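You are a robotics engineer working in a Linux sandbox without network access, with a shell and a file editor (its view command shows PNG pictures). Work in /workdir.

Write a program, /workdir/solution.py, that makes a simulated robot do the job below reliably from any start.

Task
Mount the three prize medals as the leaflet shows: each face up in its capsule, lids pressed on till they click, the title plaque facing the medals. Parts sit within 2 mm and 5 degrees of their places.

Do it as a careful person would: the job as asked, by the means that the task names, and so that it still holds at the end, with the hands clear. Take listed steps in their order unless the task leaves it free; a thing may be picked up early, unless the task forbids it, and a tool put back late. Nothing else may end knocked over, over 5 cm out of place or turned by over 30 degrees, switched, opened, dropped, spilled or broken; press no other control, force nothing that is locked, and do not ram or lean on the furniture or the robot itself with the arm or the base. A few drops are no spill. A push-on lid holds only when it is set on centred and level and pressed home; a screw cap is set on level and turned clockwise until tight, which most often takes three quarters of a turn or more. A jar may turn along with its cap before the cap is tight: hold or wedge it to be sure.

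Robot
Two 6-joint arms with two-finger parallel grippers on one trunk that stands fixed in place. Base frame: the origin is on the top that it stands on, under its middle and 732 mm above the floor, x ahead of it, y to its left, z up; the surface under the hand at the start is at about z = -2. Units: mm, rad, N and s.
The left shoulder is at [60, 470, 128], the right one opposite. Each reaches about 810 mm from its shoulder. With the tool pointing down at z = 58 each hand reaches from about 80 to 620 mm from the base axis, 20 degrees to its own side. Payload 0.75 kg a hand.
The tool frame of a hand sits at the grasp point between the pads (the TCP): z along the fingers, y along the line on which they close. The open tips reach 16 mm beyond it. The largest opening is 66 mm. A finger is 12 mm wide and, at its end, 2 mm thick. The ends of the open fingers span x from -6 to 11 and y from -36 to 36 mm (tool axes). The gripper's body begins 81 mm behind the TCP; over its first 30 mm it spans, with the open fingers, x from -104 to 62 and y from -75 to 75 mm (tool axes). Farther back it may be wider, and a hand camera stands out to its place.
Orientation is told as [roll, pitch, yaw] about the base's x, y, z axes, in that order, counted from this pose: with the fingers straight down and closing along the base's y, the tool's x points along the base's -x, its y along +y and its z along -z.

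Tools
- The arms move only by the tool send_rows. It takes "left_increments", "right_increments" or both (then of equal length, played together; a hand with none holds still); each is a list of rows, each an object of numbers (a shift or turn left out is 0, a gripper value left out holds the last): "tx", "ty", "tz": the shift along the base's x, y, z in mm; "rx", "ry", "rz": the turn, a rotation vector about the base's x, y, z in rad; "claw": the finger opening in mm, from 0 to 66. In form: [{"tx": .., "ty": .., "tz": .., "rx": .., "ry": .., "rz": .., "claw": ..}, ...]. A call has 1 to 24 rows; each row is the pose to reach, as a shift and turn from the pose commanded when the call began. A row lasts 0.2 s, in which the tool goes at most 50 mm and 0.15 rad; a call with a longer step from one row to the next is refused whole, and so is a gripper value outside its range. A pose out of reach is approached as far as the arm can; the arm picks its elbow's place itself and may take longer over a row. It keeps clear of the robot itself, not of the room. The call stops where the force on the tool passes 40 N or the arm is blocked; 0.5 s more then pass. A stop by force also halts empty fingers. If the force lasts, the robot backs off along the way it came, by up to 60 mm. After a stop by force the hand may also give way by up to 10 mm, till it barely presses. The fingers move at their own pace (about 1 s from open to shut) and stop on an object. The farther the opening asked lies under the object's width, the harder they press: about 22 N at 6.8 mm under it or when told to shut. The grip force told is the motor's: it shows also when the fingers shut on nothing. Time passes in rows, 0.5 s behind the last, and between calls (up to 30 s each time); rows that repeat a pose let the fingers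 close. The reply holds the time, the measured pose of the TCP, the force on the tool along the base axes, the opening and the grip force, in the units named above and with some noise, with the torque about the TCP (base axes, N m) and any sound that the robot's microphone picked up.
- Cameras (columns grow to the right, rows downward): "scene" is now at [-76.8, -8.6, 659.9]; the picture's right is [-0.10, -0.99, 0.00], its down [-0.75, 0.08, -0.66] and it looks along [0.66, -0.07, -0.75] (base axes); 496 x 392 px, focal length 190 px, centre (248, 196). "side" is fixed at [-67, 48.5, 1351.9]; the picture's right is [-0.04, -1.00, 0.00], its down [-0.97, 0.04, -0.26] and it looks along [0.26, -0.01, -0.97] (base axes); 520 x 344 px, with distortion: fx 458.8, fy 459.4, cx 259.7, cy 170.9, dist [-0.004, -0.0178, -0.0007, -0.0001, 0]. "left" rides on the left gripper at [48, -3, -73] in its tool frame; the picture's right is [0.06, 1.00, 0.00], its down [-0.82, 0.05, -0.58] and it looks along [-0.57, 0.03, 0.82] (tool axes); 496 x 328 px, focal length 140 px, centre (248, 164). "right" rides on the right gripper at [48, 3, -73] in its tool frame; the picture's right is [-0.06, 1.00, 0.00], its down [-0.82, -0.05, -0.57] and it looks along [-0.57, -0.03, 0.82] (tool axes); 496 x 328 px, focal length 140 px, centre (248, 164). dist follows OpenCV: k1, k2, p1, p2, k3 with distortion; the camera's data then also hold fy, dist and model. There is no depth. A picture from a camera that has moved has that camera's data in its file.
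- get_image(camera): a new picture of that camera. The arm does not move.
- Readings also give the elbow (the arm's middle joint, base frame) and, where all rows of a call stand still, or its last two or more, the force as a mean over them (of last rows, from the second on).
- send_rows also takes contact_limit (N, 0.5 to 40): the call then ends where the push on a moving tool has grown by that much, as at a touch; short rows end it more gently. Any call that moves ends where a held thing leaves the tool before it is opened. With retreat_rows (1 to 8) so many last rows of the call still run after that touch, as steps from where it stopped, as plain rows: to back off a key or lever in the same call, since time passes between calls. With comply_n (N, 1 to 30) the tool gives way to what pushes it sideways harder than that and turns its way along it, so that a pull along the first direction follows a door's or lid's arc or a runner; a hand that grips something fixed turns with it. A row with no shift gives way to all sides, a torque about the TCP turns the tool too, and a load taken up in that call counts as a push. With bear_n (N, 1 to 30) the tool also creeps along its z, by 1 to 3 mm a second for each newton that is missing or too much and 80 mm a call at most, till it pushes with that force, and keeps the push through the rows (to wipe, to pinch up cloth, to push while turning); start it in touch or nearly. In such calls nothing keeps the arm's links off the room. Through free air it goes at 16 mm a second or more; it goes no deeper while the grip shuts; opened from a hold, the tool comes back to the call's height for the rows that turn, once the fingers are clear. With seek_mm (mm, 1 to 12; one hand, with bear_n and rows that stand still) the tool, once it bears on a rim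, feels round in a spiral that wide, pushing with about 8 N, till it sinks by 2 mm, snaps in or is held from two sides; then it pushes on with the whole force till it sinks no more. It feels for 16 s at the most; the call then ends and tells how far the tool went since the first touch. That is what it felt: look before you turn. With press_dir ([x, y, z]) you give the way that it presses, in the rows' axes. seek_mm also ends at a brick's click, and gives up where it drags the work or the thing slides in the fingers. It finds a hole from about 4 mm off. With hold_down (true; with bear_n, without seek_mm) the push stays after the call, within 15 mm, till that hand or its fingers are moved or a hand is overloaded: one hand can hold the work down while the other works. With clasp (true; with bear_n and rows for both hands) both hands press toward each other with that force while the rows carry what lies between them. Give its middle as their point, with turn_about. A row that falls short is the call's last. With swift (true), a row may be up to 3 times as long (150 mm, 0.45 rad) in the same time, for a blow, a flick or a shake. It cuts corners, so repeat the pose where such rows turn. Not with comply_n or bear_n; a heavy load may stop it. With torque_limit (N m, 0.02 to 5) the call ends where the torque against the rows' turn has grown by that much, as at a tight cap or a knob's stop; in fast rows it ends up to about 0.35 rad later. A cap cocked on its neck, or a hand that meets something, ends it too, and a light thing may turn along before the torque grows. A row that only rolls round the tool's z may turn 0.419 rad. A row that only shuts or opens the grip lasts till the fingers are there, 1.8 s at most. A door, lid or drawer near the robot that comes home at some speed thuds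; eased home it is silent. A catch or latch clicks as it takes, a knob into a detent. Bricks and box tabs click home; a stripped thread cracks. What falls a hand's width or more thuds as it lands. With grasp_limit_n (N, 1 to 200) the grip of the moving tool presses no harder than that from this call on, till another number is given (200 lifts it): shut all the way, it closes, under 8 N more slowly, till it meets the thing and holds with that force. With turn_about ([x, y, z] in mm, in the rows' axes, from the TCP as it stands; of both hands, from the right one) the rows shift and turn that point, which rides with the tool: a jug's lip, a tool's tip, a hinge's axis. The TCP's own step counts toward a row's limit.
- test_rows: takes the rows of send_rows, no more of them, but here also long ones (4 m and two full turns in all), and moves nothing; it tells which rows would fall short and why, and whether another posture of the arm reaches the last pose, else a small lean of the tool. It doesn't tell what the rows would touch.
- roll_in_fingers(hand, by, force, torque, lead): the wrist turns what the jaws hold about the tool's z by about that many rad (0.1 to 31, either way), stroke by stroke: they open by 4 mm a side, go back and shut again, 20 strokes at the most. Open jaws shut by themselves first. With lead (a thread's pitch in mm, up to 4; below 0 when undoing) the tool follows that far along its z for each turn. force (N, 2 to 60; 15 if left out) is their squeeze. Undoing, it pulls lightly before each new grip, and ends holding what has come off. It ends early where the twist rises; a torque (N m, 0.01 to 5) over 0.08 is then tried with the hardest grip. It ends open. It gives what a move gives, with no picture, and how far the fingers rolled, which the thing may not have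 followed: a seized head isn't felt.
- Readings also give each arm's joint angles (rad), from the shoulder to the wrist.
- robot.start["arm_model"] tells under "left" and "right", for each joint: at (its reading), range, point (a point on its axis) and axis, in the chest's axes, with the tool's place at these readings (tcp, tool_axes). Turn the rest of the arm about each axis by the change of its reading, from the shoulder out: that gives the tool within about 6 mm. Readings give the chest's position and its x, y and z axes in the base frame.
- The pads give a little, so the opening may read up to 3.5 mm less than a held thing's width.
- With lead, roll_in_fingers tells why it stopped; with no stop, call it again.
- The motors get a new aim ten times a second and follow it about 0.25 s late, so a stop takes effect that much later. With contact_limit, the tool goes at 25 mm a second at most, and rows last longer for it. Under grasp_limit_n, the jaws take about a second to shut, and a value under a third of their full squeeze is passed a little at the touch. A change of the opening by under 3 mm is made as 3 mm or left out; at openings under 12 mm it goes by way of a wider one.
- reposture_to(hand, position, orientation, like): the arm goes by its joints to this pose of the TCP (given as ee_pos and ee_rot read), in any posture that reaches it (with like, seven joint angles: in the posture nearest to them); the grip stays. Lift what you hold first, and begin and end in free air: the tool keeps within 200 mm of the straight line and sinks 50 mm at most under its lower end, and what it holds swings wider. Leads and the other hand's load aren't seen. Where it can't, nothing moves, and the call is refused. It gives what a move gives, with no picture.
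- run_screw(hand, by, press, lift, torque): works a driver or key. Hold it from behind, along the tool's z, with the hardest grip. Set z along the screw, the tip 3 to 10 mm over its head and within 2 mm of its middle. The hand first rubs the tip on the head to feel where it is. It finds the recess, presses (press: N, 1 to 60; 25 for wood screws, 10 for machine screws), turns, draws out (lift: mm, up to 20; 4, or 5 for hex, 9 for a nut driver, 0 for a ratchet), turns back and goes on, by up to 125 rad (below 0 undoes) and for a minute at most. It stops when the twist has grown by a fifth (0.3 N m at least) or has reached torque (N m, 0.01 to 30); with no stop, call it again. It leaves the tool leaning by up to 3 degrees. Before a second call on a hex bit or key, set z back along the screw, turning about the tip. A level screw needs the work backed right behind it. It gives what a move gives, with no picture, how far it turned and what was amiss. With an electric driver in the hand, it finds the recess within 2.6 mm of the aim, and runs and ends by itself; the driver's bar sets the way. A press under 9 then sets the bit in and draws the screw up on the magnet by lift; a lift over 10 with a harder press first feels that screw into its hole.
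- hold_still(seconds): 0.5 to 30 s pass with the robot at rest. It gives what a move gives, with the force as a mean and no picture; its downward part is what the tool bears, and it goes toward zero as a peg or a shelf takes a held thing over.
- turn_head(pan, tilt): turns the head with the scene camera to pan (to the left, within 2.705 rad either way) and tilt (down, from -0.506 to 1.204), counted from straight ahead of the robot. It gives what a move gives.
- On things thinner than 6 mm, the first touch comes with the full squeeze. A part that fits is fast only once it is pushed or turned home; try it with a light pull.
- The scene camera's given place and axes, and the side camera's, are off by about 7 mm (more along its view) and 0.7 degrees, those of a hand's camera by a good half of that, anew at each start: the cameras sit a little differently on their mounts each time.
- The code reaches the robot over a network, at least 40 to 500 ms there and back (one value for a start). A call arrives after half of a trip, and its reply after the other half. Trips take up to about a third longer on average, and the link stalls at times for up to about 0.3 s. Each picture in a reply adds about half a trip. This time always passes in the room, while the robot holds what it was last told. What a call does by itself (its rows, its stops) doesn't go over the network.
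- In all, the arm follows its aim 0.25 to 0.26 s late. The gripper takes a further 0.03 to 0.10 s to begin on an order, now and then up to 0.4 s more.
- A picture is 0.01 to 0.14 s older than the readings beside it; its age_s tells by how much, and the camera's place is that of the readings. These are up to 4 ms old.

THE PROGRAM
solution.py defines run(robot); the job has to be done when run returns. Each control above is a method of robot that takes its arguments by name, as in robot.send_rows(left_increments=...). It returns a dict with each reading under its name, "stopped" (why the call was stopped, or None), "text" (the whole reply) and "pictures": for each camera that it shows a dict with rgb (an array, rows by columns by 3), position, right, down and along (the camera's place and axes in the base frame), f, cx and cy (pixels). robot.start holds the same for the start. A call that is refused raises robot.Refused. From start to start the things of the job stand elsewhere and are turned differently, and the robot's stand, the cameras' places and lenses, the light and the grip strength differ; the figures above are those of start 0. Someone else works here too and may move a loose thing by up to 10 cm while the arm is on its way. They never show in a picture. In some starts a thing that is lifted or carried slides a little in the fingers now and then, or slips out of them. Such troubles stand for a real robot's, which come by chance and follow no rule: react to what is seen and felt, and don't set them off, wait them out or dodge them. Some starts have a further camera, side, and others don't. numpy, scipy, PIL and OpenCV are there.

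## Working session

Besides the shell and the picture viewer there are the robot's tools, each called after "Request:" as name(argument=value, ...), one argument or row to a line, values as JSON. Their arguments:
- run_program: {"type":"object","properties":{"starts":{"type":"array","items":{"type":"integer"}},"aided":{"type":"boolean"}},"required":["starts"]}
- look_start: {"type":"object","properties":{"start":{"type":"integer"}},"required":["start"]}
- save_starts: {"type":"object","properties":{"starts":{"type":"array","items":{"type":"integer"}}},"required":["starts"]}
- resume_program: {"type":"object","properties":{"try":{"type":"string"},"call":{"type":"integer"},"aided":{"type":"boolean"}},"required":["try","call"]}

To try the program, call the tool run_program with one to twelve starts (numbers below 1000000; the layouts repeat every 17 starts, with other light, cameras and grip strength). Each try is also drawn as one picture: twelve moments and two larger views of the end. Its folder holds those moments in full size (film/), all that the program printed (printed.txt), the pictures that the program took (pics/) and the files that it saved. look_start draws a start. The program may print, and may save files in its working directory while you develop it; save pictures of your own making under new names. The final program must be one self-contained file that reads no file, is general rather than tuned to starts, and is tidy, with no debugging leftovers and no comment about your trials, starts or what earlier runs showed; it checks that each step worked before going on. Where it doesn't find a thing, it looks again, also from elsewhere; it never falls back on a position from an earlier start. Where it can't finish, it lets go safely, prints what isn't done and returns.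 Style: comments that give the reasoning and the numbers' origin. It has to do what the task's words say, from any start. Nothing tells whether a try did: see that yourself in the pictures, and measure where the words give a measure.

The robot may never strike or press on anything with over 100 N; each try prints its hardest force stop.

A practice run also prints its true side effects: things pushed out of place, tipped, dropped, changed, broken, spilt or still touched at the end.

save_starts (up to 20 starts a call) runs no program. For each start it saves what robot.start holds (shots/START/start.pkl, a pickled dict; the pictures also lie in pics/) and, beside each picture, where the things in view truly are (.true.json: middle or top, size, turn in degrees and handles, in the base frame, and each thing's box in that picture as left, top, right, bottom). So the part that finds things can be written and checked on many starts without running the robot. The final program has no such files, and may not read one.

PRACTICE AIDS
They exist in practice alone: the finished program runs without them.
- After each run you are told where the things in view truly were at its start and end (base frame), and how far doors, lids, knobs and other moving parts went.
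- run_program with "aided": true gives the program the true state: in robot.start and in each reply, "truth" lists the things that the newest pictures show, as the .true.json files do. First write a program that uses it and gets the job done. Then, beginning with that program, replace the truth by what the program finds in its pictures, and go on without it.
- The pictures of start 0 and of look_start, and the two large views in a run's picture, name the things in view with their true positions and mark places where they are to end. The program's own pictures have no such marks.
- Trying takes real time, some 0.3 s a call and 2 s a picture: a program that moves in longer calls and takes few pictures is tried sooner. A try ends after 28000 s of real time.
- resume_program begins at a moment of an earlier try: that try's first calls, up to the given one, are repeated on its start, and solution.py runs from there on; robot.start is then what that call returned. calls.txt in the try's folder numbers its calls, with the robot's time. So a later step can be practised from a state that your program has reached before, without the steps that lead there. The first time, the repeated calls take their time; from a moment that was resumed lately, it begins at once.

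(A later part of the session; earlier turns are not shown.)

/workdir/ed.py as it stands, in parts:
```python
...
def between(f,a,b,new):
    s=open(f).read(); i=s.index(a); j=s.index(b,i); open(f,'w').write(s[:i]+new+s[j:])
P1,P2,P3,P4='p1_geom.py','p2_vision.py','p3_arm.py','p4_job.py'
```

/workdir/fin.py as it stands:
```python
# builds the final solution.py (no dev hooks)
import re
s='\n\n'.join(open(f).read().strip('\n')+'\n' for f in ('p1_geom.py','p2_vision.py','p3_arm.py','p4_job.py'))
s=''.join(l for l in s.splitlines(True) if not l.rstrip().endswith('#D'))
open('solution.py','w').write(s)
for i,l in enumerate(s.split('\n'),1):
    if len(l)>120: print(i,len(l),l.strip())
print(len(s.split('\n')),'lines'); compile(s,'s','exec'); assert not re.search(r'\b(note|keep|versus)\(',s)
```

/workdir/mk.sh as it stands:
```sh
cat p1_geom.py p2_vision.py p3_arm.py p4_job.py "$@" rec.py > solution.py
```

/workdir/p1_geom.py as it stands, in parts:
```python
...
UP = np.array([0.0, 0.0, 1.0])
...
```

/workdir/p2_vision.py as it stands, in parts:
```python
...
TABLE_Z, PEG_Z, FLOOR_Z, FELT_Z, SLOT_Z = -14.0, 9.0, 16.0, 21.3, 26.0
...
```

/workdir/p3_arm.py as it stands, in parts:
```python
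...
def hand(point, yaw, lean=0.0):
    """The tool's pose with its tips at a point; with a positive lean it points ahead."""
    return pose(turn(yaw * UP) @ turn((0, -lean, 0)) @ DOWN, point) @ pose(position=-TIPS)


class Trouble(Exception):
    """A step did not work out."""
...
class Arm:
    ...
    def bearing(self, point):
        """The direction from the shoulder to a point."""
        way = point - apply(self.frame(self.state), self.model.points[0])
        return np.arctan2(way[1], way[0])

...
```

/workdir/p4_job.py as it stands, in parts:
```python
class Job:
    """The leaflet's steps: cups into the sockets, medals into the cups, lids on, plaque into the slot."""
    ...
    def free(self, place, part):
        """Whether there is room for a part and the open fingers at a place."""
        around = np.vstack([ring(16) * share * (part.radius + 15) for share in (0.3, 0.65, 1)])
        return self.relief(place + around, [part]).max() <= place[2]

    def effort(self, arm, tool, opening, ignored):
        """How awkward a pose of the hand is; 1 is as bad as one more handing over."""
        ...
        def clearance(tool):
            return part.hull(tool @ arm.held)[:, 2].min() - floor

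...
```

```bash
cd /workdir && cat p3_arm.py; cat rec.py f.sh
```

```text
TIPS = np.array([3.3, 0.0, 15.5])  # the point between the fingers' ends, in the tool's frame


def hand(point, yaw, lean=0.0):
    """The tool's pose with its tips at a point; with a positive lean it points ahead."""
    return pose(turn(yaw * UP) @ turn((0, -lean, 0)) @ DOWN, point) @ pose(position=-TIPS)


class Trouble(Exception):
    """A step did not work out."""


class Hopeless(Exception):
    """Trying again will not help."""


class Arm:
    """One arm with its camera. All poses are true ones, in the stand's frame.

    The readings are off by degrees, so a Kalman filter learns the errors from the
    pictures. Its state: six joint offsets, the camera's seat on the hand (6), the
    base against the board (4), the board against the stand (3), and each joint's
    play, which is new after every move.
    """

    SIGMA = np.array([0.012, 0.015, 0.015, 0.05, 0.05, 0.06] + [4, 4, 8] + [0.007] * 3 + [10, 10, 10, 0.02]
                     + [0.7, 0.7, 0.003] + [0.0007, 0.001, 0.001, 0.002, 0.004, 0.002])
    # Measured on the arm: a joint stops short of its command by BAND (rad), shoulder
    # and elbow give way by SAG (rad per mm of lever to the wrist), and each joint is
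    # a spring of STIFFNESS (N mm per rad).
    BAND = np.array([4.3, 10.5, 7.5, 2.2, 1.7, 4]) * 1e-3
    SAG = np.array([0, 41e-6, 35e-6, 0, 0, 0])
    STIFFNESS = np.array([43, 170, 150, 10, 37, 10]) * 1e3

    def __init__(self, robot, side):
        self.robot, self.side, self.sign = robot, side, 1 if side == "left" else -1
        self.model = Kinematics(robot.start, side)
        self.clicks = 0
        self.read(robot.start)
        self.nominal_mount = inv(self.model.forward(self.q)) @ View(robot.start["pictures"][side]).camera
        self.base, self.state, self.covariance = np.eye(4), np.zeros(25), np.diag(self.SIGMA ** 2)
        self.command, self.trim, self.parked = None, np.zeros(6), False
        rest = pose(DOWN, (290, self.sign * 430, 240))
        self.rest = self.model.inverse(rest, self.model.posture(rest))
        self.part, self.held, self.grip_yaw = None, None, 0.0

    def read(self, reply):
        """Joint angles from the readings, each weighted by its noise."""
        self.width, self.squeeze = reply[self.side + "_gripper_width"], reply[self.side + "_finger_force"]
        self.force = np.array(reply[self.side + "_force"])
        self.clicks += "snap" in str(reply.get("heard"))
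        q = np.array(reply[self.side + "_joint angles"])[Kinematics.JOINTS]
        rotation = Rotation.from_euler("xyz", reply[self.side + "_ee_rot"]).as_matrix() @ DOWN
        tool, jacobian = self.model.jacobian(q)
        weights = np.repeat([1 / 0.1, 1 / 0.003], 3)
        error = gap(tool, pose(rotation, reply[self.side + "_ee_pos"])) * weights
        self.q = q + np.linalg.lstsq(np.vstack([jacobian * weights[:, None], np.eye(6) / 0.001]),
                                     np.r_[error, np.zeros(6)], rcond=None)[0]

    def board(self, state):
        return level((state[16], state[17], 0), state[18])

    def frame(self, state):
        return self.board(state) @ level(state[12:15], state[15]) @ self.base

    def mount(self, state):
        return self.nominal_mount @ nudge(state[6:12])

    def tool(self, q=None, state=None):
        q, state = self.q if q is None else q, self.state if state is None else state
        return self.frame(state) @ self.model.forward(q + state[:6] + state[19:])

    def tips_z(self):
        """The height of the fingertips' lowest corner."""
        return apply(self.tool(), [(x, 0, TIPS[2]) for x in (-1.0, 7.5)])[:, 2].min()

    def bearing(self, point):
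        """The direction from the shoulder to a point."""
        way = point - apply(self.frame(self.state), self.model.points[0])
        return np.arctan2(way[1], way[0])

    def joints(self, target, near=None):
        """The joint readings at which the tool truly has this pose."""
        target = inv(self.frame(self.state)) @ target
        q = self.model.inverse(target, self.model.posture(target) if near is None else near)
        if q is not None:
            q = q - self.state[:6] - self.state[19:]
        if q is None or (q < self.model.limits[:, 0] + 0.04).any() or (q > self.model.limits[:, 1] - 0.04).any():
            raise Trouble("out of reach")
        return q

    def picture(self):
        view = View(self.robot.get_image(camera=self.side)["pictures"][self.side])
        view.q, view.width = self.model.inverse(view.camera @ inv(self.nominal_mount), self.q), self.width
        if view.q is None:
            view.q = self.q
        return view

    def fit_mount(self, views):
        """Find the camera's seat from the outline of the open fingers."""
        rows, view = finger_outline(views[0].width), views[0]
        darkness = np.mean([np.log(view.rgb + 10) @ np.float32(DARK) for view in views], 0)
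        points = apply(inv(self.nominal_mount), rows[:, :3])
        along = unit(view.pixels(apply(inv(self.nominal_mount), rows[:, :3] + rows[:, 3:6])) - view.pixels(points))
        inward = along[:, ::-1] * (1, -1)
        shifts = np.mgrid[-10:10.1:0.75, -10:10.1:0.75, -21:21.1:1.5].reshape(3, -1).T
        pixels = view.pixels(points - shifts[:, None])
        contrast = view.sample(pixels + inward, darkness) - view.sample(pixels - inward, darkness)
        start = np.zeros(25)
        start[6:9] = shifts[np.clip(contrast, -0.1, 0.3).mean(1).argmax()]
        terms = [(view, lambda eye: rows, lambda x: inv(self.mount(x))) for view in views]
        fit = Fit(terms, np.diag(self.SIGMA ** 2), (3, 2, 2), start)
        note(self.side, 'mount', fit.share, fit.x[6:9])  #D
        if fit.share < 0.45:
            raise Trouble("the fingers do not show")
        self.state, self.covariance = fit.x, fit.covariance

    def locate(self, view, covered=()):
        """Correct the filter by the edges of stand and board, and give the view its true pose."""
        self.state[19:], self.covariance[19:], self.covariance[:, 19:] = 0, 0, 0
        self.covariance[19:, 19:] = np.diag(self.SIGMA[19:] ** 2)
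        self.covariance[:6, :6] += np.eye(6) * 0.0004 ** 2
        mount = self.mount(self.state)
        for side in (1, -1):
            finger = view.pixels(apply(inv(mount), [(x, side * (view.width / 2 + y), z) for x, y, z in
                                                    ((8.5, 0, 15.5), (-1.5, 0, 15.5), (-20, 4, -35))]))
            edge = view.centre[0] + side * 300
            view.hide(np.vstack([finger, (edge, finger[0, 1] + 20), (edge, 400), (finger[2, 0], 400)]), 2)
        view.camera, unhidden = self.tool(view.q) @ mount, view.clear.copy()
        for points in covered:
            view.hide(view.project(points), 2)

        def stand(x):
            return inv(self.tool(view.q, self.state + x) @ self.mount(self.state + x))

        terms = [(view, crisp_outline, stand), (view, board_outline, lambda x: stand(x) @ self.board(self.state + x))]
        fit, least = Fit(terms, self.covariance, (8, 4, 2, 2)), 0.5
        if self.covariance[5, 5] > 0.03 ** 2:  # nothing is learnt yet: the edges may lie 50 px off
            least = 0.6
            for start in np.random.default_rng(0).multivariate_normal(np.zeros(25), self.covariance, 150):
                if fit.share < 0.72 or fit.hits < 100:
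                    fit = max(fit, Fit(terms, self.covariance, (24, 16, 8, 4, 2, 2), start), key=lambda fit: fit.hits)
        view.located = fit.hits > 25 and fit.share > least
        view.info = [(int(g.sum()), len(g)) for g in fit.good]  #D
        if view.located:
            self.state, self.covariance = self.state + fit.x, fit.covariance
        view.tool, view.clear = self.tool(view.q), unhidden
        view.camera = view.tool @ self.mount(self.state)

    def allow_shift(self):
        """Stand and board are loose: after a touch, let the filter find them anew."""
        for index, sigma in ((12, 0.3), (13, 0.3), (15, 0.001), (16, 1.0), (17, 1.0), (18, 0.008)):
            self.covariance[index, index] += sigma ** 2

    def sag(self, q):
        _, points, axes = self.model.chain(q)
        return self.SAG * (np.cross(points[4] - points, -UP) * axes).sum(1)

    def sync(self, q):
        """Rows count from the last command, which no reading tells. This sets it outright."""
        command = q - self.sag(q)
        target = self.model.forward(command)
        self.read(self.robot.reposture_to(
            hand=self.side, position=target[:3, 3].tolist(), like=np.insert(command, 2, 0).tolist(),
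            orientation=Rotation.from_matrix(target[:3, :3] @ DOWN).as_euler("xyz").tolist()))
        self.command = command

    def rows(self, commands, **more):
        origin = self.model.forward(self.command)
        rows = [dict(zip(("tx", "ty", "tz", "rx", "ry", "rz"), gap(origin, self.model.forward(q)).tolist()), **more)
                for q in commands]
        return {self.side + "_increments": rows}

    def keeps_clear(self, target):
        """Near its shoulder the hand may meet the robot's own body. The robot is asked, with 10 mm to spare."""
        way = (target[:3, 3] - apply(self.frame(self.state), self.model.points[0])) * (1, 1, 0)
        if norm(way) > 260:
            return True
        commands = [self.joints(shifted(target, z * UP - 10 * unit(way))) for z in (70, 0)]
        return "short" not in self.robot.test_rows(**self.rows(commands))["text"]

    def send(self, commands, claw=None, **options):
        """Play joint commands as rows, with more between them where a step is too long for one row."""
        path = []
        for a, b in zip([self.command] + commands, commands):
            way = gap(self.model.forward(a), self.model.forward(b))
            path += list(np.linspace(a, b, int(max(norm(way[:3]) / 45, norm(way[3:]) / 0.14)) + 2)[1:])
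        fingers = {} if claw is None else {"claw": float(claw)}
        for first in range(0, len(path), 24):
            commands = path[first:first + 24]
            reply = self.robot.send_rows(**self.rows(commands, **fingers), **options)
            self.read(reply)
            self.command, self.parked = commands[-1], False
            if reply["stopped"] or "out of reach" in reply["text"]:
                self.command = None
                raise Trouble(f"the arm stopped: {reply['stopped'] or 'out of reach'}")

    def leg(self, q, target, speed):
        """Postures from q to a pose, easing in and out: on the straight line, or by the joints where it fails."""
        start, path = self.tool(q), [q]
        way = gap(start, target)
        count = int(1.3 * max(norm(way[:3]), 290 * norm(way[3:])) / speed) + 2
        shares = np.arange(1, count + 1) / count
        shares -= 0.3 * np.sin(2 * np.pi * shares) / (2 * np.pi)
        try:
            for step in shares[:, None] * way:
                path.append(self.joints(pose(turn(step[3:]) @ start[:3, :3], start[:3, 3] + step[:3]), path[-1]))
            return path[1:]
        except Trouble:
            return list(q + shares[:, None] * (self.joints(target) - q))

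    def move(self, *targets, claw=None, speed=32.0):
        """Go through the poses, with sag and friction offset."""
        path = [self.q]
        for target in targets:
            path += self.leg(path[-1], target, speed)
        commands = [q - self.sag(q) + np.clip((q - before) / 1e-3, -1, 1) * self.BAND
                    for before, q in zip(path, path[1:])]
        self.send(commands + commands[-1:], claw)
        if norm(gap(self.tool(), targets[-1])[:3]) > 15:
            self.command = None
            raise Trouble("the arm fell short")

    def settle(self, target, rise, gain):
        """Come down on a pose the same way each time, so that friction repeats and can be trimmed."""
        q = self.joints(target, self.q)
        up = self.joints(shifted(target, rise * UP), q) - q
        aside = np.array([0.006, 0, 0, 0.008, 0, 0.012])  # joints that a descent leaves still come from one side
        band, end = np.where(aside > 0, 1, -np.sign(up)) * self.BAND, q - self.sag(q) + self.trim
        top = end + up - band
        self.send([top, top - aside, top - aside, top + 2 * band * (aside > 0)]
                  + [end + up * left + band for left in (0.75, 0.5, 0.25, 0, 0, 0)])
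        self.miss = q - self.q  #D
        self.trim = np.clip(self.trim + gain * (q - self.q), -0.02, 0.02)

    def sink_line(self, point):
        """How a point on the hand moves for each mm that the shoulder lowers it."""
        _, points, axes = self.model.chain(self.q)
        frame = self.frame(self.state)
        way = np.cross(frame[:3, :3] @ axes[1], point - apply(frame, points[1]))
        return way / -way[2]

    def sink(self, depth):
        """Lower the tool by the shoulder alone, so that the other joints stay where they stuck."""
        step = np.eye(6)[1] * depth / -self.model.jacobian(self.q)[1][2, 1]
        count = int(abs(depth) / 2.5) + 1
        self.send([self.command + step * min(k / count, 1) for k in range(1, count + 2)])

    def slide(self, shift, twist=0.0):
        """Move the tips sideways and turn them about the vertical by the wrist alone, which keeps their height."""
        tool, jacobian = self.model.jacobian(self.q)
        jacobian[:3] += np.cross(jacobian[3:].T, tool[:3, :3] @ TIPS).T
        step = np.linalg.solve(jacobian[[0, 1, 5], 3:], np.r_[(shift @ self.frame(self.state)[:3, :3])[:2], twist])
        step = np.r_[0, 0, 0, step + np.clip(step / 0.004, -1, 1) * self.BAND[3:]]
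        self.send([self.command + step * share for share in (0.5, 1, 1)])

    def push(self, q, force):
        """Bear straight down from the posture q. A command that merely lay deeper would also push sideways."""
        give = -force * self.model.jacobian(q)[1][2] / self.STIFFNESS
        command = q - self.sag(q) + give + np.clip(give / 0.02, -1, 1) * self.BAND
        self.send([(self.command + command) / 2, command, command])

    def grip(self, claw, force=200, ease=0.0):
        """Move the fingers with the joints unloaded; a joint on the verge of sliding would jump."""
        rest = self.q - self.sag(self.q) - ease * self.BAND * np.eye(6)[1]
        self.send([rest] * 2)
        self.send([rest], claw, grasp_limit_n=force)

    def rise(self, height, speed=15.0):
        """Up till the tips are at least this high: straight, or by the shoulder alone if the arm is stretched."""
        lift = height - apply(self.tool(), TIPS)[2]
        if lift > 4 and self.q[2] < 0.65:
            self.sink(-lift)
        elif lift > 4:
            self.move(shifted(self.tool(), lift * UP), speed=speed)

    def park(self):
        if not self.parked:
            self.rise(70)
            self.move(self.tool(self.rest), claw=66)
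            self.parked = True

    def regain(self):
        """A stop resets the commands of both arms. Take command again.

        The arm that was stopped first rises, and before that lets go of what it is not meant to lift.
        """
        if self.command is None:
            rows = [{"claw": 66}] * (not self.part and self.squeeze > 2 and self.width > 20)
            rows += [{"tz": z} for z in (8, 16, 24, 32)]
            self.read(self.robot.send_rows(**{self.side + "_increments": rows}))
        self.sync(self.q)


import pickle, traceback, time
NOTES = []
class Rec:
    def __init__(s, robot):
        s._r = robot; s.start = robot.start; s.Refused = robot.Refused; s.calls = []; s.truth = {}; s.tn = {}; s.S = None; s.job = None
        s._t(robot.start)
    def _t(s, r):
        for t in r.get('truth') or []: s.truth[t['name']] = t; s.tn[t['name']] = len(s.calls)
    def __getattr__(s, n):
        def f(**k):
            r = getattr(s._r, n)(**k); s.calls.append((n, k, {a: b for a, b in r.items() if a != 'pictures'})); s._t(r)
            if r.get('heard') or r.get('stopped'): note('   !!', n, r.get('heard'), r.get('stopped'))
            if 'out of reach' in r.get('text', '') and n != 'test_rows': note('   !!', [l[:200] for l in r['text'].split('\n') if 'out of reach' in l])
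            return r
        return f
REC = [None]
def note(*a):
    np.set_printoptions(precision=1, suppress=True, linewidth=250)
    with open('notes.txt', 'a') as f: print(len(REC[0].calls), *['%.2f' % x if isinstance(x, float) else x for x in a], file=f)
def keep(tag, view, *sets, **k):
    d = dict(view.__dict__, rgb=cv2.imencode('.png', view.rgb.astype(np.uint8))[1], clear=cv2.imencode('.png', view.clear)[1])
    R = REC[0]; J = R.job
    NOTES.append(dict(tag=tag, n=len(R.calls), view=d, sets=[view.project(s) for s in sets], truth=dict(R.truth), S=R.S,
                      poses={p.name: p.pose for p in J.parts}, held=[(a.part.name, a.held.copy(), a.grip_yaw) for a in J.arms if a.part], **k))
def rim(part, placed, view):
    return apply(placed, part.outline(apply(inv(placed), view.camera[:3, 3]))[:, :3])
def tname(p):
    return 'title plaque' if p.kind == 'plaque' else dict(small='bronze', medium='silver', large='gold')[p.size] + ' prize medal' if p.kind == 'medal' else f'{p.size} capsule {p.kind}'.replace('capsule capsule', 'capsule cup')
def versus(job, part, placed=None):
    R = REC[0]; T = R.truth; placed = part.pose if placed is None else placed
    out = ['at', placed[:3, 3], 't%.1f' % (tilt(placed) * 57.3)]
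    if R.S is None and all(k + ' prize medal' in T for k in ('gold', 'silver', 'bronze')):
        m = np.array([T[k + ' prize medal']['centre'] for k in ('gold', 'silver', 'bronze')]); d = m[1] - m[0]
        Q = turn([0, 0, (np.arctan2(d[1], d[0]) - np.pi / 2 + np.radians(T['gold prize medal']['yaw'] + 90)) / 2]); R.S = pose(Q, m.mean(0) - Q @ [110, 5 / 3, 11.4]); R.yaw0 = T['gold prize medal']['yaw']
    t = T.get(tname(part))
    if t and R.S is not None:
        out += ['TRUE' if R.tn[tname(part)] == len(R.calls) else 'old', apply(inv(R.S), t['centre']) - placed[:3, 2] * (8.5 if part.kind == 'capsule' else part.height / 2), 't%d' % t['tilt']] + (['y%d' % (t['yaw'] - R.yaw0)] if part.kind in ('medal', 'plaque') else [])
    return out
_run = run
def run(robot):
    REC[0] = R = Rec(robot); t0 = time.time()
    try: _run(R)
    except Exception: note(traceback.format_exc()); print(traceback.format_exc()[-600:])
    note('END real', time.time() - t0, 'cpu', time.process_time())
    pickle.dump(dict(start=robot.start, calls=R.calls), open('log.pkl', 'wb'))
    for i in range(0, len(NOTES), 60): pickle.dump(NOTES[i:i + 60], open('views%02d.pkl' % (i // 60), 'wb'))
# ./f.sh 020_start5 from to [exclude]
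awk -v a=$2 -v b=$3 '$1>=a && $1<=b' runs/$1/notes.txt | grep -vE "free fit|hover|face|!! send|${4:-zzz}" | sed -E "s/\[\(.*//; s/ +/ /g; s/\[ /[/g; s/miss.*//; s/Trouble\('//; s/the arm stopped: stopped in//" | cut -c1-135 | uniq; echo
```

```bash
cd /workdir && cat p2_vision.py | cut -c1-200
```

```text
# Weights on log R, G, B that rise across an edge toward the named side. Differences
# of logarithms do not depend on exposure or colour cast.
BLUE, GREEN, GOLD = (-0.5, -0.5, 1.0), (-1.0, 1.0, 0.0), (1.0, 0.0, -0.7)
LIGHT, DIM, DARK, RED = (0.3, 0.2, 0.5), (-0.3, -0.2, -0.5), (-0.3, -0.4, -0.3), (0.9, -0.6, 0.0)


class View:
    """A picture, and its camera's pose in the frame in which things are sought."""

    def __init__(self, picture):
        self.rgb = picture["rgb"].astype(np.float32)
        self.f = picture["f"]
        self.centre = np.array([picture["cx"], picture["cy"]]) - 0.5
        axes = np.array([picture["right"], picture["down"], picture["along"]]).T
        self.camera = pose(turn(turn_vector(axes)), picture["position"])
        self.clear = np.zeros(self.rgb.shape[:2], np.uint8)
        self.clear[3:-3, 3:-3] = 1

    def pixels(self, points):
        """Pixels of points that are given in the camera's frame."""
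        return self.centre + self.f * points[..., :2] / np.maximum(points[..., 2:], 1.0)

    def project(self, points):
        return self.pixels(apply(inv(self.camera), points))

    def sample(self, pixels, image=None, order=1):
        image = self.rgb if image is None else image
        grid = pixels.reshape(len(pixels), -1, 2).astype(np.float32)
        values = cv2.remap(image, grid, None, order, borderMode=cv2.BORDER_REPLICATE)
        return values.reshape(pixels.shape[:-1] + image.shape[2:])

    def sees(self, pixels):
        return self.sample(np.clip(pixels, -9, 9999), self.clear, cv2.INTER_NEAREST) > 0

    def hide(self, pixels, margin=3):
        """Mark the convex hull of these pixels as covered."""
        hull = cv2.convexHull(np.clip(pixels, -3000, 3000).round().astype(np.int32))
        cv2.fillConvexPoly(self.clear, hull, 0)
        cv2.polylines(self.clear, [hull], True, 0, 2 * margin)

    def find_edges(self, pixels, normals, signals, reach):
        """Offset along each normal of the best rising edge within reach, and its strength."""
        steps = np.arange(-reach - 3, reach + 3.01, 0.25)
        colours = self.sample(pixels[:, None] + normals[:, None] * steps[:, None], order=cv2.INTER_CUBIC)
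        slope = gaussian_filter1d(colours, 2.5, axis=1, order=1) * 4
        rise = (slope / (gaussian_filter1d(np.maximum(colours, 0), 6, axis=1) + 10) * signals[:, None]).sum(2)
        peaks = np.zeros_like(rise)
        peaks[:, 1:-1] = (rise[:, 1:-1] > rise[:, :-2]) & (rise[:, 1:-1] >= rise[:, 2:])
        score = rise * peaks * np.maximum(1 - 0.6 * (steps / reach) ** 2, 0) * (abs(steps) <= reach)
        best, rows = np.clip(score.argmax(1), 8, len(steps) - 9), np.arange(len(pixels))
        # The log signal picks the edge but leans to its darker side. The centre of the
        # plain colour slope within two pixels does not.
        window = best[:, None] + np.arange(-8, 9)
        change = np.maximum((slope[rows[:, None], window] * slope[rows, best][:, None]).sum(2), 0)
        change = np.maximum(change - 0.4 * change.max(1, keepdims=True), 0) + 1e-9
        return (steps[window] * change).sum(1) / change.sum(1), np.maximum(score[rows, best], 0)


# An outline is an array with a row for each point: position, tangent and the signal
# that is higher on the tangent's left, as seen from the camera.
def line(a, b, signal, count):
    a, b = np.array(a, float), np.array(b, float)
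    along = (np.arange(count)[:, None] + 0.5) / count
    return np.hstack([a + (b - a) * along, np.tile(np.r_[unit(b - a), signal], (count, 1))])


def ring(count):
    angles = np.arange(count) * 2 * np.pi / count
    return np.c_[np.cos(angles), np.sin(angles), np.zeros(count)]


def rectangle(x0, x1, y0, y1, near_z, far_z, eye, signal, counts):
    """A block's outline: at near_z where its side faces the eye, else at far_z."""
    corners = np.array([(x0, y0, 0), (x1, y0, 0), (x1, y1, 0), (x0, y1, 0)], float)
    rows = np.vstack([line(a, b, signal, count)
                      for a, b, count in zip(corners, np.roll(corners, -1, 0), counts * 2)])
    rows[:, 2] = np.where(((eye - rows[:, :3]) * np.cross(rows[:, 3:6], UP)).sum(1) > 0, near_z, far_z)
    return rows


def circle(centre, radius, near_z, far_z, eye, signal, count=48):
    """A cylinder's outline: at near_z where its outside faces the eye, else at far_z."""
    out = ring(count)
    points = np.r_[centre, 0] + radius * out
    points[:, 2] = np.where(((eye - points) * out).sum(1) > 0, near_z, far_z)
    return np.hstack([points, np.cross(UP, out), np.tile(signal, (count, 1))])


class Fit:
    """Gauss-Newton fit of outlines to the edges in pictures.

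    Each term is (view, outline, place): outline(eye) gives the rows as seen from the
    eye, place(x) their pose in the camera's frame for the parameters x. prior is the
    covariance of x about zero, and reaches are the shrinking search widths in pixels.
    """

    SIGMA = 0.5  # px; neighbouring points share their errors, so over twice the scatter
    WEAKEST = 0.025  # an edge's least rise in log intensity per pixel

    def __init__(self, terms, prior, reaches, start=0.0):
        self.x, self.covariance = np.zeros(len(prior)) + start, prior
        information = inv(prior)
        for reach in reaches:
            rows = [self.linearise(*term, reach) for term in terms]
            jacobian, offset, strength = (np.concatenate(column) for column in zip(*rows))
            found, step = strength > self.WEAKEST, np.zeros(len(self.x))
            for width in np.array([1, 0.5, 0.25, 0.25]) * max(reach, 2.4):
                weight = found / (1 + ((offset - jacobian @ step) / width) ** 2) ** 2
                weighted = jacobian.T * weight / max(self.SIGMA, reach / 5) ** 2
                self.covariance = inv(information + weighted @ jacobian)
                step = self.covariance @ (weighted @ offset - information @ self.x)
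            self.x = self.x + step
        good = found & (abs(offset - jacobian @ step) < 0.8)
        self.good = np.split(good, np.cumsum([len(row[1]) for row in rows])[:-1])
        self.hits, self.share = int(good.sum()), good.sum() / max(len(good), 12)
        self.strength = float((np.minimum(strength, 0.2) * good).sum() / max(len(good), 12))

    def linearise(self, view, outline, place, reach):
        placed = place(self.x)
        rows = outline(inv(placed)[:3, 3])
        points = apply(placed, rows[:, :3])
        visible = view.sees(view.pixels(points)) & (points[:, 2] > 15)
        if not visible.any():
            return np.zeros((0, len(self.x))), np.zeros(0), np.zeros(0)
        rows = rows[visible]
        pixels = view.pixels(points[visible])
        tangents = unit(view.pixels(apply(placed, rows[:, :3] + 0.1 * rows[:, 3:6])) - pixels)
        normals = np.c_[tangents[:, 1], -tangents[:, 0]]
        jacobian = [((view.pixels(apply(place(self.x + d), rows[:, :3])) - pixels) * normals).sum(1)
                    for d in np.eye(len(self.x)) * 1e-5]
        return (np.array(jacobian).T * 1e5, *view.find_edges(pixels, normals, rows[:, 6:], reach))


# Sizes in mm, in the stand's frame: its origin lies on the board under the stand's
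# middle, x points to the slot, y to the left. They were measured from close pictures.
BOARD, STAND = (-79.0, 168.5, -309.0, 309.0), (-50.0, 50.0, -118.0, 118.0)
FELT, SLOT_FRAME = (-46.3, 27.3, -114.5, 114.5), (32.0, 45.6, -48.8, 48.8)
TABLE_Z, PEG_Z, FLOOR_Z, FELT_Z, SLOT_Z = -14.0, 9.0, 16.0, 21.3, 26.0
SOCKETS = {"small": (-10.4, 76.0), "large": (-10.4, 0.0), "medium": (-10.4, -78.0)}
SOCKET_RADII = {"small": 19.6, "large": 26.6, "medium": 23.1}
SLOT, PEGS, PEG_RADIUS = (38.8, 0.0), ((110.0, -90.0, 0), (110.0, 0.0, 0), (110.0, 95.0, 0)), 7.5
FOAM = 11.7  # from a cup's underside to the foam that its medal lies on
PITCH = 2.5
PLACES = np.mgrid[-190:240:PITCH, -420:420:PITCH, 0:1][..., 0].transpose(1, 2, 0)  # where parts are sought


def inside(box, points):
    return (points[..., 0] > box[0]) & (points[..., 0] < box[1]) & (points[..., 1] > box[2]) & (points[..., 1] < box[3])


def ground(points):
    """The height of table, board, peg or stand under the points."""
    pegs = [norm((points - peg)[..., :2], axis=-1) < PEG_RADIUS for peg in PEGS]
    return np.select(pegs + [inside(box, points) for box in (SLOT_FRAME, FELT, STAND, BOARD)],
                     [PEG_Z] * 3 + [SLOT_Z, FELT_Z, FLOOR_Z, 0.0], TABLE_Z)


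def stand_outline(eye):
    sockets = [circle(SOCKETS[size], SOCKET_RADII[size], FELT_Z, FLOOR_Z, eye, -np.array(BLUE), 36)
               for size in SOCKETS]
    return np.vstack([rectangle(*FELT, FLOOR_Z, FELT_Z, eye, BLUE, (16, 38))] + sockets)


def crisp_outline(eye):
    """The stand's outline without the felt's sides where they face the eye: shadow and slot blur their foot."""
    rows = stand_outline(eye)
    facing = ((eye - rows[:, :3]) * np.cross(rows[:, 3:6], UP)).sum(1)
    limit = np.where(rows[:, 0] == FELT[1], 0.0, 0.2 * (eye[2] - FELT_Z))
    return rows[(facing < limit) | (rows[:, 8] < 0)]


def board_outline(eye):
    return rectangle(*BOARD, 0, 0, eye, GREEN, (16, 40))


def finger_outline(width):
    """Outer edge, end and inner edge of both fingers in the tool's frame."""
    edges = [((13.5, 12.65, -10), (8.42, 2.74, 14), 14), ((7.5, 0, 15.5), (-1, 0, 15.5), 7),
             ((-1.98, 0.04, 14), (-10.88, 2.57, -10), 14)]
    rows = []
    for a, b, count in edges:
        a, b = np.add(a, (0, width / 2, 0)), np.add(b, (0, width / 2, 0))
        rows += [line(a, b, DARK, count), line(b * (1, -1, 1), a * (1, -1, 1), DARK, count)]
    return np.vstack(rows)


def find_stand(view):
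    """The stand's pose in the base frame from the scene camera, and the share of edges found."""
    def place(x):
        return pose(turn((0, 0, x[3])), x[:3] + (300, 0, 10))

    terms = [(view, outline, lambda x: inv(view.camera) @ place(x)) for outline in (stand_outline, board_outline)]
    fits = [Fit(terms, np.diag([300, 300, 8, 0.3]) ** 2, (10, 6, 4, 2), (x, y, 0, 0))
            for x in range(-120, 121, 40) for y in range(-200, 201, 50)]
    best = max(fits, key=lambda fit: fit.hits)
    return place(best.x), best.share


class Part:
    """Something to be mounted. Its pose is that of the middle of its underside."""

    def __init__(self, kind, size, radius, height):
        self.kind, self.size, self.name = kind, size, f"{size} {kind}"
        self.radius, self.height = radius, height
        self.pose, self.missed_at = None, []
        self.handled = self.fell = self.seated = False  # fell: it has left the fingers and was not seen since
        self.face_down, self.flips = None, 0  # of a medal; None till it has been looked at

    def fit(self, views, guess, sigma, reaches, yaw=0.0, pivot=(0, 0, 0)):
        """Fit the outline near a guessed pose; sigma is in the part's axes, turned by yaw and set at pivot."""
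        terms = [(view, self.outline, lambda x, seen=inv(view.camera) @ guess: seen @ nudge(x)) for view in views]
        spread = np.kron(np.eye(2), turn(yaw * UP)) * sigma
        spread[:3, 3:] = np.cross(pivot, spread[3:, 3:].T).T
        fit = Fit(terms, spread @ spread.T, reaches)
        fit.pose = guess @ nudge(fit.x)
        return fit

    def match(self, views, poses):
        """A quick score for each of many poses: how much the outline stands out from its sides."""
        total, weights = np.zeros(len(poses)), np.full(len(poses), 0.15)
        for view in views:
            distance = norm(poses[:, :3, 3] - view.camera[:3, 3], axis=1)
            image = np.log(view.rgb + 10) @ np.float32(self.signal)
            for chunk in np.array_split(np.arange(len(poses)), len(poses) // 4000 + 1):
                chunk = chunk[view.sees(view.project(poses[chunk, :3, 3])) & (distance[chunk] < 420)]
                if not len(chunk):
                    continue
                seen = (inv(view.camera) @ poses[chunk]).astype(np.float32)
                eyes = -np.einsum("nij,ni->nj", seen[:, :3, :3], seen[:, :3, 3])
                on, off = self.probes(eyes)
                pixels = [view.pixels(points @ seen[:, :3, :3].transpose(0, 2, 1) + seen[:, None, :3, 3])
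                          for points in on + off]
                values = [view.sample(p, image) for p in pixels]
                contrast = np.min(values[:len(on)], 0) - np.max(values[len(on):], 0)
                weight = view.sees(pixels[-1]) * (250 / distance[chunk, None]) ** 2 / contrast.shape[1]
                total[chunk] += (np.clip(contrast, -0.1, 0.2) * weight).sum(1)
                weights[chunk] += weight.sum(1)
        return total / weights


class Disc(Part):
    """A cup, a medal, a lid, or the closed capsule that they make."""

    RADII = {"small": 19.0, "medium": 22.5, "large": 26.0}
    # What each kind adds to that radius, and its height.
    SHAPES = {"cup": (0.0, 17.0), "lid": (3.0, 9.0), "medal": (-3.0, 5.0), "capsule": (3.0, 19.5)}
    # The edges that show: distance inside the radius, height on the near and on the
    # far side, and what lies inside. Cups and lids are clear but for a light band.
    EDGES = {"cup": [(2.55, 15.9, 11.2, DIM), (0.2, 11.2, 16.8, LIGHT)],
             "lid": [(2.8, 5.5, 0.5, DIM), (-0.1, 0.7, 5.3, LIGHT)],
             "medal": [(-0.1, 3.5, 3.4, RED)],
             "capsule": [(5.5, 13.5, 14.2, DIM), (0.15, 10.5, 16.7, LIGHT)]}
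    LOOSE = (1.5, 0.09, 0.09, 0.001)  # sigma of height, lean and turn at rest; a circle does not show its turn

    def __init__(self, kind, size):
        super().__init__(kind, size, self.RADII[size] + self.SHAPES[kind][0], self.SHAPES[kind][1])
        self.edges, self.signal = self.EDGES[kind], self.EDGES[kind][-1][3]
        self.width = 2 * self.radius

    def outline(self, eye):
        return np.vstack([circle((0, 0), self.radius - inset, near, far, eye, signal)
                          for inset, near, far, signal in self.edges])

    def hull(self, placed):
        return apply(placed, np.vstack([ring(16) * self.radius + UP * z for z in (0, self.height)]))

    def distance(self, points):
        """How far points in the part's frame lie beside it."""
        return norm(points[..., :2], axis=-1) - self.radius

    def in_fingers(self, view, placed, yaw, pivot):
        """The pose of the held part, or None. It can slide along the pads, and pivot between them when touched."""
        if unit(apply(inv(placed), view.camera[:3, 3]))[2] < 0.4:  # seen nearly edge on, its rings merge
            return None
        firm, loose = (1.5, 0.3, 0.7, 0.004, 0.008, 0.004), (4, 0.3, 2.5, 0.006, 0.15, 0.004)
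        fits = [self.fit([view], placed, sigma, reaches, yaw, pivot)
                for sigma, reaches in ((firm, (3, 2, 2)), (loose, (4, 3, 2, 2)), (loose, (10, 6, 3, 2, 2)))]
        fit = max(fits, key=lambda fit: fit.share + 0.08 * (fit is fits[0]))
        return fit.pose if fit.share > 0.5 else None

    def probes(self, eyes):
        """Points on the light band or the medal's face, and points beside it."""
        out = ring(24).astype(np.float32)
        facing = (eyes @ out.T > self.radius)[..., None]
        edges = [out * (self.radius - inset) + np.where(facing, near, far) * UP for inset, near, far, _ in self.edges]
        if len(edges) == 1:
            return [edges[0] - 2.5 * out, edges[0] - 9 * out], [edges[0] + 2.5 * out]
        return [(edges[0] + edges[1]) / 2], [edges[0] - 3 * out, edges[1] + 3 * out]

    def resting(self, support):
        """How the part would lie at each place: flat, or with the lean that lets its middle down the farthest."""
        heights, places = support(PLACES).astype(np.float32), PLACES.astype(np.float32)
        cells = np.mgrid[-12:13, -12:13, 0:1][..., 0].transpose(1, 2, 0) * PITCH
        slopes = np.arange(0.1, 1.25, 0.07)
        leans = np.array([np.eye(3)] + [turn(axis * slope) for slope in slopes for axis in ring(12)])
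        lowest, best = np.full(heights.shape, np.inf), np.zeros(heights.shape, int)
        for index, normal in enumerate(leans[:, :, 2]):
            gradient = np.float32(-normal / normal[2])
            footprint = np.uint8(np.hypot(norm(cells, axis=2), cells @ gradient) < self.radius)
            middle = cv2.dilate(heights - places @ gradient, footprint) + places @ gradient
            lower = middle < lowest - 0.1
            lowest[lower], best[lower] = middle[lower], index
        poses = np.tile(np.eye(4), (best.size, 1, 1))
        poses[:, :3, :3], poses[:, :3, 3] = leans[best.ravel()], (PLACES + lowest[..., None] * UP).reshape(-1, 3)
        if self.kind == "medal":  # an empty socket looks like a medal
            return poses[np.min([norm(poses[:, :2, 3] - socket, axis=1) for socket in SOCKETS.values()], 0) > 14]
        return poses if self.kind == "lid" else np.vstack([poses, [level((*SOCKETS[self.size], FLOOR_Z))]])


class Plaque(Part):
    """The title plaque, upright. Its text faces along its -x."""

    HALF = np.array([2.0, 44.4, 16.0])
    END = 43.7  # where the top face seems to end, its edges being rounded
    LOOSE = (0.3, 0.004, 0.01, 0.03)  # it stands on something level

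    def __init__(self):
        super().__init__("plaque", "title", self.HALF[1], 2 * self.HALF[2])
        self.signal, self.width = GOLD, 2 * self.HALF[0]

    def outline(self, eye):
        """The parts that stand out of the rack, whose wood has its colour, and show against the board."""
        x, y, _ = self.HALF
        rows = rectangle(-x, x, -y, y, 0, self.height, eye, -np.array(GREEN), (1, 50))
        return rows[(abs(rows[:, 1]) > 33) & (abs(rows[:, 1]) < 43)]

    def ends(self, view, placed):
        """Where the gold ends on the line along the top face, by the step between the 5 mm on either side."""
        along = np.arange(-80, 80.1, 0.25)
        pixels = view.project(apply(placed, along[:, None] * (0, 1, 0) + self.height * UP))
        step = np.convolve(np.log(view.sample(pixels) + 10) @ GOLD, np.repeat((1, 0, -1), (20, 1, 20)) / 20, "same")
        step *= abs(abs(along) - self.END) < 25
        ends = [(-side * step * (side * along > 0)).argmax() for side in (-1, 1)]
        return along[ends] if abs(step[ends]).min() > 0.15 else None

    def fit(self, views, guess, sigma, reaches):
        """In the view that shows it best, its sides give its place across and its turn, its ends its place along."""
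        fits = [Part.fit(self, [view], guess, sigma, reaches) for view in views]
        for view, fit in zip(views, fits):
            ends = self.ends(view, fit.pose)
            if ends is not None and abs(ends[1] - ends[0] - 2 * self.END) < 7:
                fit.pose = fit.pose @ pose(position=(0, ends.mean(), 0))
            else:
                fit.share = 0
        return max(fits, key=lambda fit: fit.share)

    def in_fingers(self, view, placed, yaw, pivot):
        """Slide and pivot the held plaque till its ends lie on the rays along which they are seen."""
        true = np.array([-self.END, self.END])
        for _ in range(3):
            ends, eye = self.ends(view, placed), apply(inv(placed), view.camera[:3, 3])
            if ends is None:
                return None
            lever = pivot[2] - self.height - true * (eye[1] - ends) / (eye[2] - self.height)
            slide, angle = np.linalg.solve(np.c_[(1, 1), lever], ends - true)
            placed = placed @ pose(turn((angle, 0, 0)), pivot + (0, slide, 0)) @ pose(position=-pivot)
        return placed

    def hull(self, placed):
        return apply(placed, np.array(list(itertools.product((-1, 1), (-1, 1), (0, 2)))) * self.HALF)

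    def distance(self, points):
        return norm(np.maximum(abs(points[..., :2]) - self.HALF[:2], 0), axis=-1)

    def probes(self, eyes):
        """Points along the top, and points on the board behind and before it, or beyond its ends."""
        on = np.float32([(0, y, 30) for y in (*np.linspace(-38, 38, 8), -40, -38, 38, 40)])
        beyond = [(0, y, 0) for y in (-12, -12, 12, 12)]
        return [on], [on + np.float32([side] * 8 + beyond) for side in ((10, 0, 0), (-18, 0, -30))]

    def resting(self, support):
        """Upright on board or table, away from their edges, which have its colour."""
        places = PLACES.reshape(-1, 3)
        heights = support(places[:, None] + ring(8) * 12)
        places = (places + heights[:, :1] * UP)[(np.ptp(heights, axis=1) == 0) & (heights[:, 0] <= 0)]
        poses = np.vstack([np.tile(pose(turn((0, 0, yaw))), (len(places), 1, 1)) for yaw in (-0.1, 0, 0.1)])
        poses[:, :3, 3] = np.tile(places, (3, 1))
        return poses


def fine_detail(image):
    return cv2.GaussianBlur(image, None, 0.8) - cv2.GaussianBlur(image, None, 3)


def engraving(size):
    """A medal's engraving at each whole degree of turn, 40 px to its radius, with its top (+x) up.

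    As close pictures show it: dots 12 degrees apart at 0.78 of the radius but for a
    gap at the top, and a word at 0.47 of the radius over the middle and under it.
    """
    face = np.zeros((400, 400), np.float32)
    for angle in np.radians(np.arange(30, 331, 12)):
        cv2.circle(face, (round(199.5 + 156 * np.sin(angle)), round(199.5 - 156 * np.cos(angle))), 9, 1, -1)
    rank, height = {"large": ("FIRST", 38), "medium": ("SECOND", 28), "small": ("THIRD", 34)}[size]
    for word, row, width, height in ((rank, 106, 154, height), ("FAIR", 295, 126, 38)):
        text = cv2.putText(np.zeros((80, 400), np.uint8), word, (5, 60), cv2.FONT_HERSHEY_TRIPLEX, 2, 255, 5)
        x, y, w, h = cv2.boundingRect(text)
        face[row - height // 2:row + height // 2, 200 - width // 2:200 + width // 2] = (
            cv2.resize(text[y:y + h, x:x + w], (width, height)) / 255)
    face = fine_detail(cv2.resize(face, (80, 80), interpolation=cv2.INTER_AREA))
    face *= np.hypot(*np.mgrid[-39.5:40, -39.5:40]) < 34
    faces = np.array([cv2.warpAffine(face, cv2.getRotationMatrix2D((39.5, 39.5), degrees, 1), (80, 80),
                                     flags=cv2.INTER_CUBIC).ravel() for degrees in range(360)])
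    return unit(faces - faces.mean(0))  # what is the same at every turn tells nothing


def turn_scores(view, medal, placed):
    """How well a dark engraving matches the medal at each whole degree of turn, within 4 px of its place."""
    grid = np.mgrid[43.5:-44:-1, 43.5:-44:-1, 0:1].reshape(3, 88, 88).transpose(1, 2, 0) * medal.radius / 40
    pixels = view.project(apply(placed, grid + medal.height * UP))
    image = fine_detail(np.log(np.maximum(view.sample(pixels, order=cv2.INTER_CUBIC).sum(2), 0) + 30))
    image = np.tanh(image / (3 * image[24:64, 24:64].std() + 1e-3)) * view.sees(pixels) / 20  # tames the glints
    windows = np.lib.stride_tricks.sliding_window_view(image, (80, 80)).reshape(-1, 6400)
    return (-windows @ engraving(medal.size).T).max(0)
```

```bash
cd /workdir && python3 - <<'E'
from ed import *
between(P4,"        options, places = [], [(-128, y, TABLE_Z)","        def clearance(tool):",
'''        options, metal = [], part.kind in ("medal", "plaque")
        places = [(-128, y, TABLE_Z) for y in range(-100, 101, 25)]
        places += [(x, y, 0) for x in range(-20, 131, 30) for y in range(-255, 256, 30) if metal]
        for place in np.array(places):
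            if not self.free(place, part):
                continue
            tool = hand(place + UP * part.height, arm.bearing(place), lean)
            onward = self.effort(other, hand(place + UP * part.height, other.bearing(place), 0.1), 66, [part])
            cost = self.effort(arm, tool, 66, [part]) + min(onward, 5) + abs(place[1]) / 1000
            options.append((cost + 10 * (metal and place[2] < 0), tool, place[2]))
        if not options:
            raise Trouble("there is no room to put it down")
        _, target, floor = min(options, key=lambda option: option[0])

''')
E
cat ed.py; sed -n '/def put_down/,/def turn_over/p' p4_job.py
cat > t_flip.py <<'E'


_mount_all = Job.mount_all
def _flip_first(self):
    for part in self.parts:
        if part.kind == 'medal': part.face_down = True
    _mount_all(self)
Job.mount_all = _flip_first
E
python3 fin.py; ./mk.sh t_flip.py
```

```text
def sub(f,a,b,n=1):
    s=open(f).read(); assert s.count(a)==n,(f,a,s.count(a)); open(f,'w').write(s.replace(a,b))
def between(f,a,b,new):
    s=open(f).read(); i=s.index(a); j=s.index(b,i); open(f,'w').write(s[:i]+new+s[j:])
P1,P2,P3,P4='p1_geom.py','p2_vision.py','p3_arm.py','p4_job.py'
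    def put_down(self, arm):
        """Lay the part before the board, where both arms reach it. Metal shows only on the board, so it goes there."""
        part = arm.part
        other = self.arms[arm is self.arms[0]]
        axis = arm.held[:3, 2]
        lean = np.clip(np.arctan2(-axis[0], -axis[2]), -0.15, 0.45)
        options, metal = [], part.kind in ("medal", "plaque")
        places = [(-128, y, TABLE_Z) for y in range(-100, 101, 25)]
        places += [(x, y, 0) for x in range(-20, 131, 30) for y in range(-255, 256, 30) if metal]
        for place in np.array(places):
            if not self.free(place, part):
                continue
            tool = hand(place + UP * part.height, arm.bearing(place), lean)
            onward = self.effort(other, hand(place + UP * part.height, other.bearing(place), 0.1), 66, [part])
            cost = self.effort(arm, tool, 66, [part]) + min(onward, 5) + abs(place[1]) / 1000
            options.append((cost + 10 * (metal and place[2] < 0), tool, place[2]))
        if not options:
            raise Trouble("there is no room to put it down")
        _, target, floor = min(options, key=lambda option: option[0])

        def clearance(tool):
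            return part.hull(tool @ arm.held)[:, 2].min() - floor

        self.carry(arm, shifted(target, -clearance(target) * UP))
        arm.move(shifted(target, (4 - clearance(target)) * UP), speed=12)
        self.measure_held(arm)
        arm.sink(clearance(arm.tool()) + 1.5)
        placed = arm.tool() @ arm.held
        self.release(arm)
        part.pose = level(np.r_[placed[:2, 3], floor], heading(placed))
        self.measure(part, [self.look(arm)], 4, (8, 4, 2, 2))

    def turn_over(self, arm):
1559 lines
```

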